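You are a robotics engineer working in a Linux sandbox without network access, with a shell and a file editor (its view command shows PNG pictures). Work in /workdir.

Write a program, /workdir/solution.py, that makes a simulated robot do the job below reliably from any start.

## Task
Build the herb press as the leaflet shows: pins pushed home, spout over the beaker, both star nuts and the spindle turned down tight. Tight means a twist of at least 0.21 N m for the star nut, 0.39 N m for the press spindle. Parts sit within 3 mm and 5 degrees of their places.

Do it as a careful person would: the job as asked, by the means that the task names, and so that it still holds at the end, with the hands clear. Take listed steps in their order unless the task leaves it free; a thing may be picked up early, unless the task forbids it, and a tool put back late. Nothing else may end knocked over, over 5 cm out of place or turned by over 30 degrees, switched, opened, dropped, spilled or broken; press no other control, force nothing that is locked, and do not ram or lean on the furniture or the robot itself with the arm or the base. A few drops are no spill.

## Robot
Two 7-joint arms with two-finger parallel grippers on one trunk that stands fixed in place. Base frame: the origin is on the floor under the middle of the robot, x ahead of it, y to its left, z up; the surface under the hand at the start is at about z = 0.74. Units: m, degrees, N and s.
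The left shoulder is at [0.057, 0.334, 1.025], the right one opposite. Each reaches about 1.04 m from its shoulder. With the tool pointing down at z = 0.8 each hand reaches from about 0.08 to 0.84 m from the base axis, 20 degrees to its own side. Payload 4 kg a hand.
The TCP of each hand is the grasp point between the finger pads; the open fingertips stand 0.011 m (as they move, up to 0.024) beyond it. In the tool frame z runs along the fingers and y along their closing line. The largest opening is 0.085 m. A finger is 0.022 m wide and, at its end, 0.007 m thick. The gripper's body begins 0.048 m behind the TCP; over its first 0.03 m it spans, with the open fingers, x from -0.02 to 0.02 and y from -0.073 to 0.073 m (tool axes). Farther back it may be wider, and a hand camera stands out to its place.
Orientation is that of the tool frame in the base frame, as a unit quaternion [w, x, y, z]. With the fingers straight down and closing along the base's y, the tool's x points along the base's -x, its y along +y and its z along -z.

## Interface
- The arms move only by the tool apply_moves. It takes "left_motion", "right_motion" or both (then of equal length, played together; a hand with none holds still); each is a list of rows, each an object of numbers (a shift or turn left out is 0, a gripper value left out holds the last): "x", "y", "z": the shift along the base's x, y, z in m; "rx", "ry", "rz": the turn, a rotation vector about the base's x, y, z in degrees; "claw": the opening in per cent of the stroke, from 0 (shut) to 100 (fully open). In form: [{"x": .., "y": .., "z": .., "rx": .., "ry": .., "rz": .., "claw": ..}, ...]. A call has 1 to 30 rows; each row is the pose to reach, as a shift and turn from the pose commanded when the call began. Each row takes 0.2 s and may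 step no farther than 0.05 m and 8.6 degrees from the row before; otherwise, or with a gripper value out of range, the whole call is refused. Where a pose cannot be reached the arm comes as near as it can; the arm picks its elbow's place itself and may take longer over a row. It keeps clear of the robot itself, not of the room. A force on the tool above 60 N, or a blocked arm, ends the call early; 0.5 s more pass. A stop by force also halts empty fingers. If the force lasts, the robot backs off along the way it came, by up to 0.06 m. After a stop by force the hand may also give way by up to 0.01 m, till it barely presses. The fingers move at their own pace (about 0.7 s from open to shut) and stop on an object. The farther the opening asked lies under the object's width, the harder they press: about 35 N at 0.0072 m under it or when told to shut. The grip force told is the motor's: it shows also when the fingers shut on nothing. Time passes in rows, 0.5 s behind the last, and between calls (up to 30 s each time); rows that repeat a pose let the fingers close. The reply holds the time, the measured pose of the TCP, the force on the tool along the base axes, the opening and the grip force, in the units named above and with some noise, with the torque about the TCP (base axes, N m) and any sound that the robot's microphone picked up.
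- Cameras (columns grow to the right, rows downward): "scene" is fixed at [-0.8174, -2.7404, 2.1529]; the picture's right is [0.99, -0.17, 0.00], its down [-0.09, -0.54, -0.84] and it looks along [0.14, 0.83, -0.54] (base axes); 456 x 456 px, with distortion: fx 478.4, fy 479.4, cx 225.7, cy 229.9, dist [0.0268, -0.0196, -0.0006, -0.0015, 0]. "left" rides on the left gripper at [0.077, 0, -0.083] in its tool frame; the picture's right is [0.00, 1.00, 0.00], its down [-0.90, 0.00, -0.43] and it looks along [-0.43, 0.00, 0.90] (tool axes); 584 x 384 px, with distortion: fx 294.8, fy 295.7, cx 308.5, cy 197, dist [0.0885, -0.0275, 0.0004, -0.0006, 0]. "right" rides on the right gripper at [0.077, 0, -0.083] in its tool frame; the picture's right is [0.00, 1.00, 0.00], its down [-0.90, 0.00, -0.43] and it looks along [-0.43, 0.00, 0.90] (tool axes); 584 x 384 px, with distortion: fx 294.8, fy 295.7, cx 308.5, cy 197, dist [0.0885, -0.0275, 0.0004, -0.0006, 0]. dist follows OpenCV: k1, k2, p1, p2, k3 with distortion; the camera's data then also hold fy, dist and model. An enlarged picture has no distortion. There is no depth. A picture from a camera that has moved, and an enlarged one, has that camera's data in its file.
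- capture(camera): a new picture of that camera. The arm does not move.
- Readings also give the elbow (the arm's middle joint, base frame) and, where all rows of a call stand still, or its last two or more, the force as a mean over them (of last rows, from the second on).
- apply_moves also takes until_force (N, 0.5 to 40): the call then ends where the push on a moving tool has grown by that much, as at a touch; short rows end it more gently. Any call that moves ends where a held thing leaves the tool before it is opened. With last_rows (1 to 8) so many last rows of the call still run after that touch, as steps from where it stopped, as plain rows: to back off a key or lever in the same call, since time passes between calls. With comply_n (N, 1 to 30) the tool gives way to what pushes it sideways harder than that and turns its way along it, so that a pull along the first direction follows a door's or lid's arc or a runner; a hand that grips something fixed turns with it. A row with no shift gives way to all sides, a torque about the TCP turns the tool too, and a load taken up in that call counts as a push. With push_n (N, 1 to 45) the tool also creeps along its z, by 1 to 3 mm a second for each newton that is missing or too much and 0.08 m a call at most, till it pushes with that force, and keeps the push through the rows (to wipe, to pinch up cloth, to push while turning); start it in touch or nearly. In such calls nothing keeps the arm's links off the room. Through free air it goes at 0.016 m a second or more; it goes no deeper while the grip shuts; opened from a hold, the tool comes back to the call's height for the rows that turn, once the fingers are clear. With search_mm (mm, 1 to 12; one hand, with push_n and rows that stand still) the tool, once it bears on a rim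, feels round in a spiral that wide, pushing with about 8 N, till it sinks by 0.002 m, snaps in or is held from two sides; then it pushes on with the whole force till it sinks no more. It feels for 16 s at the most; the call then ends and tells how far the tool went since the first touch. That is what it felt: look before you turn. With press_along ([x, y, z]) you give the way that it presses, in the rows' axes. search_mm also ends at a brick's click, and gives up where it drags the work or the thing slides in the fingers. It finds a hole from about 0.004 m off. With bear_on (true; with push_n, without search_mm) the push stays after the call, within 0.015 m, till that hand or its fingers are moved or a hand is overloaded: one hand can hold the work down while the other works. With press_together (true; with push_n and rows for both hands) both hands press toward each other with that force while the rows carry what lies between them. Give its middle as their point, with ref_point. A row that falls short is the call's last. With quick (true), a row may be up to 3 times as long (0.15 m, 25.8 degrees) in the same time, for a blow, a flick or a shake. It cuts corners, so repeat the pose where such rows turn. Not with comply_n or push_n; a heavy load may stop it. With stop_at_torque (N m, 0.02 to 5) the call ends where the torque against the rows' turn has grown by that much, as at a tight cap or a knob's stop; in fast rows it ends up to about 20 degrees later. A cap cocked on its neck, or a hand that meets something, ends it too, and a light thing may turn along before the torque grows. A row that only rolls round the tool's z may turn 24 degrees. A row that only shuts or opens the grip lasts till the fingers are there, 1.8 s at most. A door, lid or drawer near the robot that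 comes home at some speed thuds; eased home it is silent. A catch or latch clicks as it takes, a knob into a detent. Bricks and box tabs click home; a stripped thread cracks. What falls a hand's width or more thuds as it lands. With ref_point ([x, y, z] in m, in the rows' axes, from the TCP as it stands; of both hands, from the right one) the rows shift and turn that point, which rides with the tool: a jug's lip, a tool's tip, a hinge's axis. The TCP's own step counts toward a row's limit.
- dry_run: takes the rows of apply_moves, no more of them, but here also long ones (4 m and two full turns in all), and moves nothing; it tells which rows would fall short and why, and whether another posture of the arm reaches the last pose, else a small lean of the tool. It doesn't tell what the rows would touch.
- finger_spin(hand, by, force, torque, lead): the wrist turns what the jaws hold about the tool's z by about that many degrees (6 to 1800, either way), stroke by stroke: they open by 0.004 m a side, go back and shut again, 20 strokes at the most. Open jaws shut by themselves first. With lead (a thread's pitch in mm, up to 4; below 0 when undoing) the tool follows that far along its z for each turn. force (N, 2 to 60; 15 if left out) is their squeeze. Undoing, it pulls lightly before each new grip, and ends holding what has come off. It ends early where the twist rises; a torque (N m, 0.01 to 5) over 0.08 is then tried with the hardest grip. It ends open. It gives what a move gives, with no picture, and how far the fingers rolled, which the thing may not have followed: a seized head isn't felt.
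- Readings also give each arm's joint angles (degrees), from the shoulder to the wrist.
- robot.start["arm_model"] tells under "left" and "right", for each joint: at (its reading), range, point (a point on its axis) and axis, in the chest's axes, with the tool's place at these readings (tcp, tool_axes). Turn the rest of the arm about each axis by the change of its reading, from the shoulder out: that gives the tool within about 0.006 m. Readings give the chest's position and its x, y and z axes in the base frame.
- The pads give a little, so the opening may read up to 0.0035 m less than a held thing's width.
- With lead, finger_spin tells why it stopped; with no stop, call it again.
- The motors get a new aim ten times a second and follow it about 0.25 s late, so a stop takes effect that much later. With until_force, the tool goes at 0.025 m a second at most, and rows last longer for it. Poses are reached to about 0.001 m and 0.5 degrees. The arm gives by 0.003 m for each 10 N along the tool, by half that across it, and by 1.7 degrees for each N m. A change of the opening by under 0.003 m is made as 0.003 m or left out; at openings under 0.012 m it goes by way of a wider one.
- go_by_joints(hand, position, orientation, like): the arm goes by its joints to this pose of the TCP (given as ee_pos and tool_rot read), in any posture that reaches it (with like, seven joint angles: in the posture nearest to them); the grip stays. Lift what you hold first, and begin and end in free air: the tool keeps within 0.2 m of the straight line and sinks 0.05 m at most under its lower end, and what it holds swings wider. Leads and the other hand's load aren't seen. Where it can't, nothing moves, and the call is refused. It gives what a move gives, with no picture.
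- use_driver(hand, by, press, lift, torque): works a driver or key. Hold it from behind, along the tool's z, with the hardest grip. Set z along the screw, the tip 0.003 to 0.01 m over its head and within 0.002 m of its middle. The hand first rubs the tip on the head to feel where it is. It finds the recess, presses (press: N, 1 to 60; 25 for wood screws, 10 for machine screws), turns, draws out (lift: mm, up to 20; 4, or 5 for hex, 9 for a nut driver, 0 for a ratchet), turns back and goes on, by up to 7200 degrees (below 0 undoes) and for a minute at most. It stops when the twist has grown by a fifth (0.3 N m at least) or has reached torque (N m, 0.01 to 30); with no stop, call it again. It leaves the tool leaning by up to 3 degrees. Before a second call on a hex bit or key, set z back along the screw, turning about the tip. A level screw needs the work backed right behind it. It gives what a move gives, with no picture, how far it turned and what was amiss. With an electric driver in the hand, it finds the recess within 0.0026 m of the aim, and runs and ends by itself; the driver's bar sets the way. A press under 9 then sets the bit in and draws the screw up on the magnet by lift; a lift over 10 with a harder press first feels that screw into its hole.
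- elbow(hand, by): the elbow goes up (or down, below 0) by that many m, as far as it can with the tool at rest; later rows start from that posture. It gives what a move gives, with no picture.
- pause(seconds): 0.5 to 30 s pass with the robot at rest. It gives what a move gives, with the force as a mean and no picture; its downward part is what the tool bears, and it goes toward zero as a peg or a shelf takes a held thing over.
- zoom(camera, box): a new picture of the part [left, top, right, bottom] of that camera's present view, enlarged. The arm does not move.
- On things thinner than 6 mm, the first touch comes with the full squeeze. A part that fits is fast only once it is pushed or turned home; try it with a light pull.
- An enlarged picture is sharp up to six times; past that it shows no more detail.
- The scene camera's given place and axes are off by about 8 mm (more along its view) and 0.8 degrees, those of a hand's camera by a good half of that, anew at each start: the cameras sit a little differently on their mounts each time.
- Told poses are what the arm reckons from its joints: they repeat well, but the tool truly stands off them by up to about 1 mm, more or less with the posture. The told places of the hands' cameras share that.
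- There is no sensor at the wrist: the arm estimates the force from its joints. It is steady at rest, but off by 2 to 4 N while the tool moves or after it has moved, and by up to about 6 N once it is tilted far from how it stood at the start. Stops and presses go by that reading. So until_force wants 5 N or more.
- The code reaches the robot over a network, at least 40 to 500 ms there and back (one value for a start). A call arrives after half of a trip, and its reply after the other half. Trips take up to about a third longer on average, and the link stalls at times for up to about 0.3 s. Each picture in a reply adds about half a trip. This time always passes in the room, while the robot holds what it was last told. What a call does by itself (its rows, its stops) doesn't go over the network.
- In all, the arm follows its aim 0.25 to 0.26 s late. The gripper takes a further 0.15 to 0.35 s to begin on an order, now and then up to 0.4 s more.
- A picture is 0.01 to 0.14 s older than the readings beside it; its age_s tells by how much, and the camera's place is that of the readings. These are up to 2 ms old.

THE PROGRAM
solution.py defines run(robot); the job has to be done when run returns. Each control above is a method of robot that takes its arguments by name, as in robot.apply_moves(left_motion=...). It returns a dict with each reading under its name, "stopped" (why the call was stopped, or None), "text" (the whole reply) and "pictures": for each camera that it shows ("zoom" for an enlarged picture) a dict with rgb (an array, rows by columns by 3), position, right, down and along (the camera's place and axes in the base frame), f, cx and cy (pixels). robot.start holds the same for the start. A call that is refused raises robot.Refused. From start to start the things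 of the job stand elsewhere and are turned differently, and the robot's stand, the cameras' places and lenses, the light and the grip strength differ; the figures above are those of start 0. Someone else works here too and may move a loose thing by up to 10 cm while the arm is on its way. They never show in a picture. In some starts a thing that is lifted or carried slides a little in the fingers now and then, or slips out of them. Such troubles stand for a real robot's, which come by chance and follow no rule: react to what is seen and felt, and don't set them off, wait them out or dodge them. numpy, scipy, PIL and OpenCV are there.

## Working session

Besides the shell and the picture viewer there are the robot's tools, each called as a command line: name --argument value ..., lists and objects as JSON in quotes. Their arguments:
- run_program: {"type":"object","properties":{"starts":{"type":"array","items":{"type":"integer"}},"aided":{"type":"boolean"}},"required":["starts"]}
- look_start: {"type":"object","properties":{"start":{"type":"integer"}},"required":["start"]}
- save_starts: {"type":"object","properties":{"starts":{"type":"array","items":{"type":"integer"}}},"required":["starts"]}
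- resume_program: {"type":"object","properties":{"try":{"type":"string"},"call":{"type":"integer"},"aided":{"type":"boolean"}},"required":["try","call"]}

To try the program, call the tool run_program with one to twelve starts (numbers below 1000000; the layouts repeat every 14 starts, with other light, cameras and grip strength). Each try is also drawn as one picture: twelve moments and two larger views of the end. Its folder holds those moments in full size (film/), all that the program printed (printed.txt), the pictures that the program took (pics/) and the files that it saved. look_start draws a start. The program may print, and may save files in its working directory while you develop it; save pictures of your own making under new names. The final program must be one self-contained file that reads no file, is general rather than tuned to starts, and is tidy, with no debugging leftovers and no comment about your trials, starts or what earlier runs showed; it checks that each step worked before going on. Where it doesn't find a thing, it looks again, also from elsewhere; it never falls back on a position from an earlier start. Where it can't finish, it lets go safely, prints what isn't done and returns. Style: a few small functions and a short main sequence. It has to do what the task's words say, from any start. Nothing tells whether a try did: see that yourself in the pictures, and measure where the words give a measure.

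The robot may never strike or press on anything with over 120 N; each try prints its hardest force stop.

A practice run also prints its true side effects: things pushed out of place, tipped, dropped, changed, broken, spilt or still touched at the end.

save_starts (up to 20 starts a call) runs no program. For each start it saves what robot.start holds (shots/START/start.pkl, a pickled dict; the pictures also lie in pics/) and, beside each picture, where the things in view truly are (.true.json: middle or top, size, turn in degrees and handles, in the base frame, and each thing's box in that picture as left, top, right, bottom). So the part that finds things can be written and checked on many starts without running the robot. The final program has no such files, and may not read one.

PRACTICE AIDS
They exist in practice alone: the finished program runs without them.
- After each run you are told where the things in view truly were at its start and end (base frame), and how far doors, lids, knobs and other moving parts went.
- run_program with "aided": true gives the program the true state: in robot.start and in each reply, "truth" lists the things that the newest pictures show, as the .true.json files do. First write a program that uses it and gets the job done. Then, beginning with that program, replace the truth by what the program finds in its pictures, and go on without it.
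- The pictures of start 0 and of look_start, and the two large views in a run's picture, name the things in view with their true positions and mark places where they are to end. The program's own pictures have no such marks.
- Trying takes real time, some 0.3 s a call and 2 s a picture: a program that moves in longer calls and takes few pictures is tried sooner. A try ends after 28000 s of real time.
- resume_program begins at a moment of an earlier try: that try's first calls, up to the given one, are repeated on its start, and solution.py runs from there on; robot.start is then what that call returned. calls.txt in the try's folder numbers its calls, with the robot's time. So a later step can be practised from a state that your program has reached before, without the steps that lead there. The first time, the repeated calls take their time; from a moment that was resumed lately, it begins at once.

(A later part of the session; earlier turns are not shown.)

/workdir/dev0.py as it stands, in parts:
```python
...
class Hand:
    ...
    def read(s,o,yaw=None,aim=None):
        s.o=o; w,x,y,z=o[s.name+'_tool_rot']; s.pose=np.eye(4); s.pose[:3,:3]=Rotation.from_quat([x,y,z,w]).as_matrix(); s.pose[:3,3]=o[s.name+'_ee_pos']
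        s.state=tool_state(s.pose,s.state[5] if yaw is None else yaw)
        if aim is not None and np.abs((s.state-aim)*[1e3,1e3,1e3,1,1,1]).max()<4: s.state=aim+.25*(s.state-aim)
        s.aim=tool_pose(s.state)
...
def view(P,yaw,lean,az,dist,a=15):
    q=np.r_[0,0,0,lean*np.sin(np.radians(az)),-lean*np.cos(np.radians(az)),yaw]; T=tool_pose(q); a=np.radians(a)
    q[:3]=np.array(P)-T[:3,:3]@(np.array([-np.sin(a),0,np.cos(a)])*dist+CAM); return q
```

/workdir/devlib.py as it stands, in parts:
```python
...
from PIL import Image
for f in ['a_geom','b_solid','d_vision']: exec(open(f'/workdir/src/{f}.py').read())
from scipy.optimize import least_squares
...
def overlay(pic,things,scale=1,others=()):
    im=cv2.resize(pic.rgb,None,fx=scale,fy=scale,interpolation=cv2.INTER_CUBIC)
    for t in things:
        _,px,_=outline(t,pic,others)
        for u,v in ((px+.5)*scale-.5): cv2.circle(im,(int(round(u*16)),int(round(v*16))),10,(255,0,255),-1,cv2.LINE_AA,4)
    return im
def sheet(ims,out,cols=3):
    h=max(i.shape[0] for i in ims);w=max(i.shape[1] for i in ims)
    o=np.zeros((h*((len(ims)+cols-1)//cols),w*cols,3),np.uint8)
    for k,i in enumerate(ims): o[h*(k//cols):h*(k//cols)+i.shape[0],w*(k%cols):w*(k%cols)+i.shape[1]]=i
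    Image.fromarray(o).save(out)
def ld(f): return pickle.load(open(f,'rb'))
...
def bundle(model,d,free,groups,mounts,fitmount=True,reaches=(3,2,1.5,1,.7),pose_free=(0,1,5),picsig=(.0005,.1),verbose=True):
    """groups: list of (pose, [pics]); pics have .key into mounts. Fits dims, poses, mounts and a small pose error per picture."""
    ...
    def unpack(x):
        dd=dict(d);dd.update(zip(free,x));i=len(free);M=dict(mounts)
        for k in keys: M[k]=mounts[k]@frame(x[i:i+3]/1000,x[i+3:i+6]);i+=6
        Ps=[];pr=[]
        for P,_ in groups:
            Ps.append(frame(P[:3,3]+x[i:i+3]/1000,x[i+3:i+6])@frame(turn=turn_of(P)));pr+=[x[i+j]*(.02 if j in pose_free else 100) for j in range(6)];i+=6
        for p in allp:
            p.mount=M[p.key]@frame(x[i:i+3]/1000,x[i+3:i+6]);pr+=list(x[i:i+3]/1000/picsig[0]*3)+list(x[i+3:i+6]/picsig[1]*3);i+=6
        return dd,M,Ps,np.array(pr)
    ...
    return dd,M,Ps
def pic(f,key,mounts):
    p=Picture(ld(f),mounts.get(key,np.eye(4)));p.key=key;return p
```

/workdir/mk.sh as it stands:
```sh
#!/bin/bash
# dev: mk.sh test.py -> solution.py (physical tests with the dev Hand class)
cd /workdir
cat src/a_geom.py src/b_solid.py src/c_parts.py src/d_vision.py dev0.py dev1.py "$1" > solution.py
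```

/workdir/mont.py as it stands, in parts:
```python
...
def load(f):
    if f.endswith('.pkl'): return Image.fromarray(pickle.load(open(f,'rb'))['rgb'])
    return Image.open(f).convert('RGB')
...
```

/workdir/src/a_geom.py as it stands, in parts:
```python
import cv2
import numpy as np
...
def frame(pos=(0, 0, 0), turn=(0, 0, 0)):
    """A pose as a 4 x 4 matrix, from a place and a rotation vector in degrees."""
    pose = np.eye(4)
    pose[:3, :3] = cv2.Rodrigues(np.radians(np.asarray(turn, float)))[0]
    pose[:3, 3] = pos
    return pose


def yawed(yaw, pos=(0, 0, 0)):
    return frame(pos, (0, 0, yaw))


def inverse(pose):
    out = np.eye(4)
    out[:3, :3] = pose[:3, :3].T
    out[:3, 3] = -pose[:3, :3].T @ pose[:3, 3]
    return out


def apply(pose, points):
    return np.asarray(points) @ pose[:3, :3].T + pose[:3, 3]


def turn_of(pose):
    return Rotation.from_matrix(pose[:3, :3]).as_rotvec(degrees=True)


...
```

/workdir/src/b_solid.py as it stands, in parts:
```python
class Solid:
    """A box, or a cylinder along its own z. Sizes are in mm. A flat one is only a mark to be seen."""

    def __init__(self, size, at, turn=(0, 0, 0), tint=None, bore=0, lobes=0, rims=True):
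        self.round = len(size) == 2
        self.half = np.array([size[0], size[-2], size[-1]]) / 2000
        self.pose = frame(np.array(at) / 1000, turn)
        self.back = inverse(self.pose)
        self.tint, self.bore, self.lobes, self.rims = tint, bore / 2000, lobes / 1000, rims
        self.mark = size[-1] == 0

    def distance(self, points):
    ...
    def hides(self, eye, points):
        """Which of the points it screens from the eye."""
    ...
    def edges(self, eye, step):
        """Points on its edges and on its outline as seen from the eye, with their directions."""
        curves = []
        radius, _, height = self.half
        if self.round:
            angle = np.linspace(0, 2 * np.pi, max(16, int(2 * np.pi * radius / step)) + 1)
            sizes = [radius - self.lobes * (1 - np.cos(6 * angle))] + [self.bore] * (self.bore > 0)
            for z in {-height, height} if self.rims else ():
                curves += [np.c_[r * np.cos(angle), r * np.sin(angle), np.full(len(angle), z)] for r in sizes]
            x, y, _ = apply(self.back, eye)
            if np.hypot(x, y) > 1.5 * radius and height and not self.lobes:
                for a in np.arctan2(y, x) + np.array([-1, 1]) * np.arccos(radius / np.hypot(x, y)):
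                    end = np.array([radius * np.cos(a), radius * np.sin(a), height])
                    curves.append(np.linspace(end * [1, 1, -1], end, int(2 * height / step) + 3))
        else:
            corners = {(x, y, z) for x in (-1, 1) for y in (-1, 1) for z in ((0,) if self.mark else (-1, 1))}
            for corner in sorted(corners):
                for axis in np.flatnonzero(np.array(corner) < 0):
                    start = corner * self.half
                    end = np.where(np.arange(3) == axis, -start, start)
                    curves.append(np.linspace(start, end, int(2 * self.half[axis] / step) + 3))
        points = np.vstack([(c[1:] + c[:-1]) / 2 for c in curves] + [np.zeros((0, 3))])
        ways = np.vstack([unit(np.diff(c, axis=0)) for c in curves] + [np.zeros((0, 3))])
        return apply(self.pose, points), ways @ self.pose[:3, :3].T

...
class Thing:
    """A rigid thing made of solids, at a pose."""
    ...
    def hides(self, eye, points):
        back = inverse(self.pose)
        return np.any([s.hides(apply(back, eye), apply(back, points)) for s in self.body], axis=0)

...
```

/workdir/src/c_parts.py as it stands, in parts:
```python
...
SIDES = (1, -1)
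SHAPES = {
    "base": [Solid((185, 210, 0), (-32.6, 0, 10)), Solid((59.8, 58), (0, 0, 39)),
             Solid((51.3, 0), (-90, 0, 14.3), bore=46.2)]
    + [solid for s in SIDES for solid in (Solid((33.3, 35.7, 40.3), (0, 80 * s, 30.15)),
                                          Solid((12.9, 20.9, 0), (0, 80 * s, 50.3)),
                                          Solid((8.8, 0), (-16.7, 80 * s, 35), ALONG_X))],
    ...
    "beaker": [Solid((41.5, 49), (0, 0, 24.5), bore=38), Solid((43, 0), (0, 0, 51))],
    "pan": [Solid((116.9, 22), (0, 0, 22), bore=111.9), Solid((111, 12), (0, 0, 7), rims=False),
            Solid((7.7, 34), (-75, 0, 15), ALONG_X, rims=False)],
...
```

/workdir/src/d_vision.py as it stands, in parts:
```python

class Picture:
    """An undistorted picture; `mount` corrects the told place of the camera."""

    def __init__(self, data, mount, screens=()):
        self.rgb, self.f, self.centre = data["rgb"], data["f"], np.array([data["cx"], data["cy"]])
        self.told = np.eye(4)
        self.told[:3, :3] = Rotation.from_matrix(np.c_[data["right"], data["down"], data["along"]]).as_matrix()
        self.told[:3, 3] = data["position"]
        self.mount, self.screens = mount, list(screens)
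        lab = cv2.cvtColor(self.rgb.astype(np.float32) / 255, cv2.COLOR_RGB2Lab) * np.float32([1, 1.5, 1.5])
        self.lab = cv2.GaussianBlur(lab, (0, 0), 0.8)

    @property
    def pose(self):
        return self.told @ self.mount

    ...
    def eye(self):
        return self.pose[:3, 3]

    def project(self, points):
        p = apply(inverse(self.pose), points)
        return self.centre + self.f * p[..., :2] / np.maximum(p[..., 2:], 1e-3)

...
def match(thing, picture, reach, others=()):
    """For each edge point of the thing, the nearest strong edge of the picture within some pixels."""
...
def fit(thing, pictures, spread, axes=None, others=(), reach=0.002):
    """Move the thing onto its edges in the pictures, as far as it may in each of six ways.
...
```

resume_program --try "019_start0" --call 338 --aided true

```text
start 0: the program ran to its end; ended at 955 s after 56 calls; force stops 0; side effects: press spindle is still touched; picture: runs/020_start0/film.png
truly, at the start (base frame, m): steel upright middle [0.653, 0.509, 0.838], turned -81.0 degrees; locking pin middle [0.478, -0.28, 0.757], turned -109.0 degrees; steel upright middle [0.662, 0.455, 0.838], turned -81.0 degrees; locking pin middle [0.46, -0.333, 0.757], turned -109.0 degrees; small beaker middle [0.415, -0.012, 0.765], turned 7.0 degrees; juice pan middle [0.591, -0.12, 0.756], turned -95.0 degrees; perforated basket middle [0.611, -0.25, 0.775], turned 106.0 degrees; pressure plate middle [0.438, -0.144, 0.756], turned -110.0 degrees; press crossbar middle [0.374, 0.134, 0.748], turned -102.0 degrees; star nut middle [0.599, 0.266, 0.75], turned -150.0 degrees; star nut middle [0.773, 0.265, 0.75], turned 130.0 degrees; press spindle middle [0.502, 0.419, 0.751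], turned -108.0 degrees; drilled rest middle [0.666, 0.425, 0.76], turned -81.0 degrees; herb press base middle [0.565, 0.1, 0.774], turned -90.0 degrees; pin cradle middle [0.464, -0.305, 0.749], turned -109.0 degrees
truly, at the end (base frame, m): steel upright middle [0.616, 0.185, 0.841], turned -93.0 degrees; locking pin middle [0.604, 0.185, 0.774], turned -92.0 degrees; steel upright middle [0.614, 0.025, 0.841], turned -90.0 degrees; locking pin middle [0.603, 0.025, 0.774], turned -91.0 degrees; small beaker middle [0.526, 0.106, 0.776], turned 9.0 degrees; juice pan middle [0.598, 0.105, 0.816], turned -90.0 degrees; perforated basket middle [0.615, 0.105, 0.846], turned 107.0 degrees; pressure plate middle [0.614, 0.105, 0.882], turned -109.0 degrees; press crossbar middle [0.614, 0.106, 0.912], turned -91.0 degrees; star nut middle [0.616, 0.185, 0.93], turned -154.0 degrees; star nut middle [0.773, 0.265, 0.75], turned 130.0 degrees; press spindle middle [0.614, 0.106, 0.943], turned 75.0 degrees; herb press base middle [0.583, 0.105, 0.774], turned -90.0 degrees; leaflet middle [0.85, 0.012, 0.873], turned -86.0 degrees; pin cradle middle [0.464, -0.305, 0.749], turned -109.0 degrees; drilled rest middle [0.666, 0.425, 0.76], turned -81.0 degrees
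stroke t 838.4 [613.3 105.4 986.6  -5.2 -10.6 -12.1] F [-0.2, 0.2, 1.2] M [0.2, 0.18, -0.08] w 0.0496 g 0.3 []
[([0.614, 0.105, 0.949], 44.0, 0)] 44.87946421870612
stroke t 856.5 [613.3 105.4 985.6  -5.  -11.1 -12.1] F [1.5, 0.7, 1.9] M [0.06, 0.26, 0.15] w 0.05 g 1.0 []
[([0.614, 0.105, 0.948], -136.0, 0)] -135.12053578129388
stroke t 874.7 [613.3 105.6 984.1  -5.  -11.2 -12.2] F [0.4, 0.0, 1.9] M [0.07, 0.08, -0.11] w 0.05 g 0.7 []
[([0.614, 0.106, 0.947], 44.0, 0)] 44.76490177285666
stroke t 893.1 [613.1 105.  983.3  -4.9 -11.3 -12.1] F [-0.4, 0.2, 2.2] M [0.09, 0.0, 0.06] w 0.05 g 0.8 []
[([0.614, 0.105, 0.946], -136.0, 0)] -135.12053578129394
stroke t 911.8 [613.1 105.3 982.2  -4.9 -10.6 -12.2] F [0.1, -2.2, 1.5] M [0.17, 0.04, -0.07] w 0.05 g 1.0 []
[([0.614, 0.106, 0.945], 44.0, 0)] 44.76490177285655
stroke t 929.6 [613.4 106.  981.2  -5.1 -11.1 -11.9] F [0.6, -0.4, 1.9] M [0.06, 0.13, -0.27] w 0.05 g 0.2 []
[([0.614, 0.106, 0.944], -135.0, 0)] -134.89133813705894
stroke t 947.1 [613.4 105.5 980.1  -5.  -11.5  22.5] F [0.1, -0.6, 0.5] M [0.27, 0.22, 0.05] w 0.0468 g 0.9 ['stopped in row 3 (left hand): the torque grew by the amount asked; the commanded pose is now the measured one']
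[([0.614, 0.106, 0.943], 78.0, 0)] 79.50683326342642
turn t 949.3 [613.4 105.9 979.9  -4.9 -11.3  21.1] F [-0.3, -0.5, 0.5] M [0.17, 0.22, 0.45] w 0.048 g 4.3 []
turn t 950.8 [613.4 105.9 979.9  -5.1 -11.2  19.6] F [-0.8, -0.2, 0.4] M [0.03, 0.17, 0.7] w 0.048 g 4.0 []
turn t 952.3 [613.4 106.  979.8  -5.4 -11.1  17.7] F [-1.4, 0.1, 0.6] M [0.0, 0.13, 0.8] w 0.0484 g 5.5 []
turn t 953.8 [613.4 105.9 979.8  -5.1 -11.3  16.9] F [-2.0, -0.6, 0.3] M [-0.15, 0.17, 1.48] w 0.0496 g 8.7 []
[([0.614, 0.106, 0.943], 75.0, 0)] [([0.583, 0.105, 0.774], -90.0, 0)] [([0.614, 0.105, 0.882], -109.0, 0)]
```

```bash
cd /workdir
cat > /tmp/c1.py <<'EOF'
exec(open('/workdir/devlib.py').read()); exec(open('/workdir/src/c_parts.py').read())
import copy
def run(s,c,usetool):
    base=Thing('base',SHAPES['base'],yawed(0,c)); pics=[]
    for h in ('left','right'):
        for i in range(4):
            d=ld(f'runs/007_start{s}/cal_{h}{i}.pkl'); p=Picture(d,np.eye(4)); p.h=h; p.tool=d['tool']
            if usetool:
                if i==0: nom=inverse(d['tool'])@p.told
                p.told=d['tool']@nom
            pics.append(p)
    found=[]
    for p in pics:
        t=copy.copy(base); fit(t,[p],[.01,.01,.01,1,1,2],reach=.008); found.append(match(t,p,1.5))
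    P0=base.pose
    def res(x):
        base.pose=P0@frame((x[0]/1e3,x[1]/1e3,0),(0,0,x[2])); out=[]
        for p,f in zip(pics,found):
            k=3 if p.h=='left' else 9; p.mount=frame(x[k:k+3]/1e3,x[k+3:k+6])
            out.append(((f[1]-p.project(apply(base.pose,f[0])))*f[2]).sum(1)*np.sqrt(f[3]))
        return np.concatenate(out)
    sol=least_squares(res,np.zeros(15),loss='soft_l1',f_scale=.5); r=res(sol.x)
    print(s,usetool,'rms',np.sqrt(np.mean(r**2)).round(3),'med',np.median(abs(r)).round(3),base.pose[:3,3],sol.x[2].round(2))
    for h in ('left','right'):
        ms=[inverse(p.tool)@p.pose for p in pics if p.h==h]; print('   ',h,np.mean([m[:3,3] for m in ms],0)*1e3,np.mean([turn_of(m) for m in ms],0))
    for p in pics:
        t=copy.copy(base); fit(t,[p],[.003,.003,0,0,0,1],reach=.001); print('     ',((t.pose[:2,3]-base.pose[:2,3])*1e3).round(2),end='')
    print()
for s,c in ((0,(.598,.1,.74)),(3,(.698,-.05,.74))):
    for u in (0,1): run(s,c,u)
EOF
python3 /tmp/c1.py
```

```text
0 0 rms 0.686 med 0.319 [0.5971 0.1006 0.74  ] 0.28
    left [ 81.8514  -3.5789 -86.1949] [-19.8587 -19.7502  88.3656]
    right [ 75.2763  -0.0725 -83.2735] [-19.984  -19.7822  87.4975]
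      [ 0.36 -0.07]      [-0.25  0.09]      [0.55 0.27]      [0.17 0.09]      [-0.13 -0.09]      [ 0.07 -0.15]      [-0.15 -0.03]      [-0.8  -0.17]
0 1 rms 0.661 med 0.314 [0.5974 0.1    0.74  ] 0.05
    left [ 82.1684  -3.0727 -85.9221] [-19.8542 -19.803   88.5971]
    right [ 75.6555   0.2736 -83.1007] [-20.053  -19.8599  87.7108]
      [-0.3  0.1]      [0.05 0.21]      [-0.07 -0.33]      [-0.25  0.2 ]      [0.11 0.28]      [0.08 0.04]      [ 0.34 -0.16]      [-0.15 -0.27]
3 0 rms 0.799 med 0.432 [ 0.697  -0.0503  0.74  ] 0.23
    left [ 82.5912   5.6303 -84.9921] [-20.2656 -19.872   88.0726]
    right [ 81.2814   3.6002 -85.9001] [-20.2843 -20.5919  88.5248]
      [ 0.11 -1.01]      [-0.05 -0.08]      [ 0.3  -0.26]      [ 1.1  -0.59]      [-0.32  0.68]      [-0.16  0.3 ]      [0.25 0.13]      [0.14 0.45]
3 1 rms 0.724 med 0.344 [ 0.6977 -0.05    0.74  ] 0.08
    left [ 80.7323   5.7067 -85.2248] [-19.9775 -19.6437  88.2955]
    right [ 80.118    3.8564 -85.8275] [-20.0868 -20.4583  88.6601]
      [0.09 0.71]      [-0.14  0.28]      [-0.07  0.04]      [0.04 0.27]      [ 0.09 -0.14]      [ 0.01 -0.58]      [0.08 0.03]      [-0.44 -0.51]
```

```bash
cd /workdir; python3 - <<'EOF'
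s=open('src/b_solid.py').read()
s=s.replace('''    """A box, or a cylinder along its own z. Sizes are in mm. A flat one is only a mark to be seen."""

    def __init__(self, size, at, turn=(0, 0, 0), tint=None, bore=0, lobes=0, rims=True):''','''    """A box, or a cylinder along its own z. Sizes are in mm. A flat one is only a mark to be seen."""

    def __init__(self, size, at, turn=(0, 0, 0), bore=0, lobes=0, taper=0, rims=(-1, 1), clear=False):''')
s=s.replace('''        self.tint, self.bore, self.lobes, self.rims = tint, bore / 2000, lobes / 1000, rims
''','''        self.bore, self.lobes, self.taper = bore / 2000, lobes / 1000, taper / 2000
        self.rims, self.clear = rims, clear
''')
s=s.replace('''            sizes = [radius - self.lobes * (1 - np.cos(6 * angle))] + [self.bore] * (self.bore > 0)
            for z in {-height, height} if self.rims else ():
                curves += [np.c_[r * np.cos(angle), r * np.sin(angle), np.full(len(angle), z)] for r in sizes]
''','''            outer = radius - self.lobes * (1 - np.cos(6 * angle))
            rims = [(outer, height), (self.bore, height)] if 1 in self.rims else []
            rims += [(outer - self.taper, -height)] if -1 in self.rims and height else []
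            curves += [np.c_[r * np.cos(angle), r * np.sin(angle), 0 * angle + z] for r, z in rims if np.any(r)]
''')
s=s.replace('''                    end = np.array([radius * np.cos(a), radius * np.sin(a), height])
                    curves.append(np.linspace(end * [1, 1, -1], end, int(2 * height / step) + 3))''','''                    ends = [[r * np.cos(a), r * np.sin(a), z] for r, z in ((radius - self.taper, -height), (radius, height))]
                    curves.append(np.linspace(*ends, int(2 * height / step) + 3))''')
s=s.replace('''        return np.any([s.hides(apply(back, eye), apply(back, points)) for s in self.body], axis=0)''','''        eye, points = apply(back, eye), apply(back, points)
        return np.any([s.hides(eye, points) & (not s.clear) for s in self.body], axis=0)''')
open('src/b_solid.py','w').write(s)
s=open('src/d_vision.py').read()
a=s.index('class Picture'); b=s.index('        lab = cv2')
s=s[:a]+'''class Picture:
    """An undistorted picture from an arm's camera, with the tool's pose and the things that screen the view."""

    def __init__(self, data, arm, tool, screens=()):
        self.rgb, self.f, self.centre = data["rgb"], data["f"], np.array([data["cx"], data["cy"]])
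        self.arm, self.tool, self.screens = arm, tool, list(screens)
'''+s[b:]
s=s.replace('return self.told @ self.mount','return self.tool @ self.arm.mount')
open('src/d_vision.py','w').write(s)
s=open('devlib.py').read()
s=s.replace("['a_geom','b_solid','d_vision']","['a_geom','b_solid','c_parts','d_vision']").replace("p.mount=M[p.key]","p.arm.mount=M[p.key]")
s=s[:s.index('def pic(')]+'''from types import SimpleNamespace as NS
M0={'0left':frame(np.array([82.1684,-3.0727,-85.9221])/1e3,[-19.8542,-19.803,88.5971]),'0right':frame(np.array([75.6555,0.2736,-83.1007])/1e3,[-20.053,-19.8599,87.7108])}
def pic(f,key=None,mounts=M0):
    d=ld(f); key=key or '0'+d['hand']
    p=Picture(d,NS(mount=mounts[key]),d['tool'],[Thing('hand',gripper(round(d['width']*1000)),d['tool'])]);p.key=key;return p
'''
open('devlib.py','w').write(s)
EOF
cat >> src/c_parts.py <<'EOF'


def fingertip(opening):
    """How far the fingertips stand beyond the TCP at this opening, both in mm."""
    return np.sqrt(57.1 ** 2 - (opening / 2 - 5.7) ** 2) - 33.1


@lru_cache
def gripper(opening):
    """The solids of a hand in the tool frame, the four of the fingers first."""
    half, tip = opening / 2, fingertip(opening)
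    paired = [(-11, 11, half, half + 7, tip - 37.5, tip), (-11, 11, half + 7, half + 13, tip - 37.5, tip - 6),
              (-19.5, 19.5, half - 2, half + 31, tip - 55, tip - 38),
              (-19.5, 19.5, half - 2, 52 + half / 2, -50, tip - 48), (-20, 20, 0, 62 + half / 4, -90, -47)]
    spans = [(x0, x1, s * y0, s * y1, z0, z1) for x0, x1, y0, y1, z0, z1 in paired for s in SIDES]
    spans += [(64, 97, -15, 15, -116, -84), (37, 70, -15, 15, -125, -95), (-54, -30, -18, 18, -120, -83),
              (34, 79, -47, 47, -166, -134)]
    boxes = [Solid(np.abs(np.diff(span)[::2]), np.reshape(span, (3, 2)).mean(axis=1)) for span in spans]
    return boxes + [Solid((78, 270), (0, 0, -225))]
EOF
sed -i 's/^import cv2$/from functools import lru_cache\n\nimport cv2/' src/a_geom.py; sed -i 's/rims=False/rims=()/g' src/c_parts.py
cat > /tmp/m3.py <<'EOF'
exec(open('/workdir/devlib.py').read())
def P(r,n):
    p=pic(f'runs/{r:03d}_start0/{n}.pkl'); p.screens=[Thing('h',p.screens[0].solids[:10],p.tool)]; return p
def go(name,model,d,fixed,groups,pf=(0,1,5),reaches=(2,1.5,1,.7,.5)):
    print(name)
    d,_,Ps=bundle(model,d,[],groups,M0,False,reaches=(3,2),pose_free=pf,verbose=False,picsig=(.0002,.04))
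    groups=[(P_,g[1]) for P_,g in zip(Ps,groups)]
    d,_,Ps=bundle(model,d,[k for k in d if k not in fixed],groups,M0,False,reaches=reaches,pose_free=pf,picsig=(.0002,.04))
    return [overlay(p,[Thing(name,model(d),P_)]) for P_,g in zip(Ps,groups) for p in g[1]]
ims=[]
def beaker(d): return [Solid((d['o'],d['h']),(0,0,d['h']/2),bore=d['i'],taper=d['o']-d['b'],clear=True)]
ims+=go('beaker',beaker,dict(o=43,i=40,h=50.5,b=37),[],[(yawed(0,(.415,-.012,.74)),[P(5,'beaker_top'),P(5,'beaker_side'),P(12,'beaker0'),P(12,'beaker1')])],(0,1))
def pan(d): return [Solid((d['o'],d['h']-d['b']),(0,0,(d['h']+d['b'])/2),bore=d['i']),Solid((d['i'],d['f']-1),(0,0,(d['f']+1)/2),rims=()),Solid((d['fd'],0),(0,0,d['f'])),Solid((d['sd'],d['sl']),(-58-d['sl']/2,0,d['sz']),(0,90+d['sa'],0),rims=())]
ims+=go('pan',pan,dict(o=116.9,i=111.9,h=33,b=8,f=12,fd=108,sd=7.7,sl=32,sz=12,sa=0),['sl','f'],[(yawed(-5,(.607,-.121,.74)),[P(5,'pan_top'),P(5,'pan_side'),P(12,'pan0'),P(12,'pan1'),P(13,'pan0')])])
def pin(d): return [Solid((d['hd'],d['hl']),(-d['hl']/2,0,0),(0,90,0)),Solid((d['sd'],d['sl']),(d['sl']/2,0,0),(0,90,0))]
cr=yawed(-19,(.464,-.305,.74))
ims+=go('pin',pin,dict(hd=18,hl=28,sd=8,sl=40),[],[(cr@frame((0,.028,.017)),[P(5,'pins_top'),P(5,'pins_side'),P(11,'pin00'),P(11,'pin01')]),(cr@frame((0,-.028,.017)),[P(5,'pins_top'),P(5,'pins_side'),P(11,'pin10'),P(11,'pin11')])],(0,1,2,5))[:3]
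sheet(ims,'v/a.png')
EOF
python3 /tmp/m3.py
```

```text
Traceback (most recent call last):
  File "/tmp/m3.py", line 12, in <module>
    ims+=go('beaker',beaker,dict(o=43,i=40,h=50.5,b=37),[],[(yawed(0,(.415,-.012,.74)),[P(5,'beaker_top'),P(5,'beaker_side'),P(12,'beaker0'),P(12,'beaker1')])],(0,1))
                                                                                        ~^^^^^^^^^^^^^^^^
  File "/tmp/m3.py", line 3, in P
    p=pic(f'runs/{r:03d}_start0/{n}.pkl'); p.screens=[Thing('h',p.screens[0].solids[:10],p.tool)]; return p
  File "<string>", line 71, in pic
KeyError: 'hand'
```

View /workdir/v/a.png

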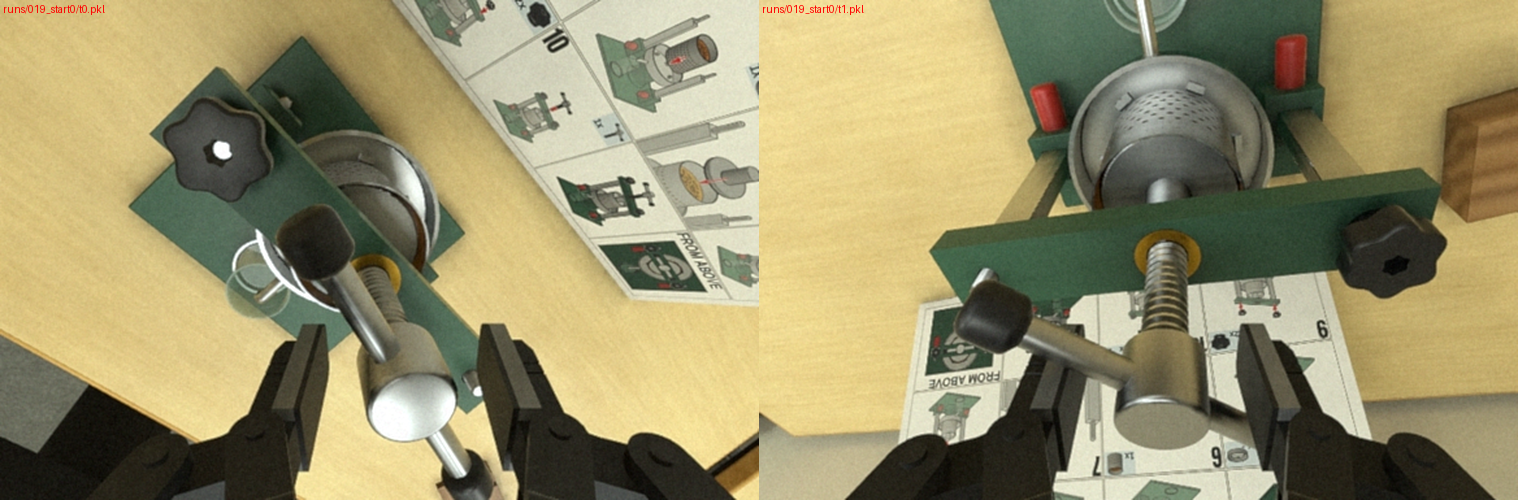

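```bash
cd /workdir; python3 -c "
import pickle;d=pickle.load(open('runs/005_start0/pan_top.pkl','rb'));print({k:(v if k!='rgb' else v.shape) for k,v in d.items()})"; grep -n "pkl\|dump" runs/005_start0/solution.py | head
```

```text
{'position': array([ 0.5097, -0.1798,  0.9929]), 'right': array([-0.0025,  1.    ,  0.0047]), 'down': array([9.464e-01, 9.000e-04, 3.232e-01]), 'along': array([ 0.323 ,  0.0052, -0.9464]), 'f': 594.6, 'cx': 156.8, 'cy': 214.0, 'age_s': 0.033, 'rgb': (385, 584, 3)}
23:    pickle.dump(pic,open(name+'.pkl','wb'))
```

```bash
cd /workdir; python3 - <<'EOF'
exec(open('/workdir/devlib.py').read())
def told(d):
    T=np.eye(4);T[:3,:3]=Rotation.from_matrix(np.c_[d['right'],d['down'],d['along']]).as_matrix();T[:3,3]=d['position'];return T
nom={}
for h in('left','right'):
    ms=[inverse(d['tool'])@told(d) for d in map(ld,glob.glob(f'runs/007_start0/[sc]*_{h}?.pkl'))]
    nom[h]=frame(np.mean([m[:3,3] for m in ms],0),np.mean([turn_of(m) for m in ms],0))
for f in glob.glob('runs/005_start0/*.pkl'):
    d=ld(f);h='left' if any(k in f for k in('nut','spindle','bar_','upr')) else 'right'
    d.update(hand=h,tool=told(d)@inverse(nom[h]),width=.085);pickle.dump(d,open(f,'wb'))
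EOF
python3 /tmp/m3.py
```

```text
beaker
{'o': 46.24, 'i': 40.0, 'h': 51.3, 'b': 37.0} rms 0.579
  pose [ 0.4147 -0.0119  0.74  ] [ 0.06 -0.04  0.  ]
pan
{'o': 119.0, 'i': 111.9, 'h': 32.64, 'b': 10.42, 'fd': 110.93, 'sd': 7.77, 'sz': 13.42, 'sa': -2.74} rms 0.541
  pose [ 0.6072 -0.1206  0.74  ] [-0.01 -0.01 -4.64]
pin
{'hd': 17.89, 'hl': 26.86, 'sd': 7.59, 'sl': 38.99} rms 0.656
  pose [ 0.4711 -0.2767  0.7578] [  0.     0.02 -19.15]
  pose [ 0.4535 -0.3301  0.7574] [  0.     0.01 -19.62]
```

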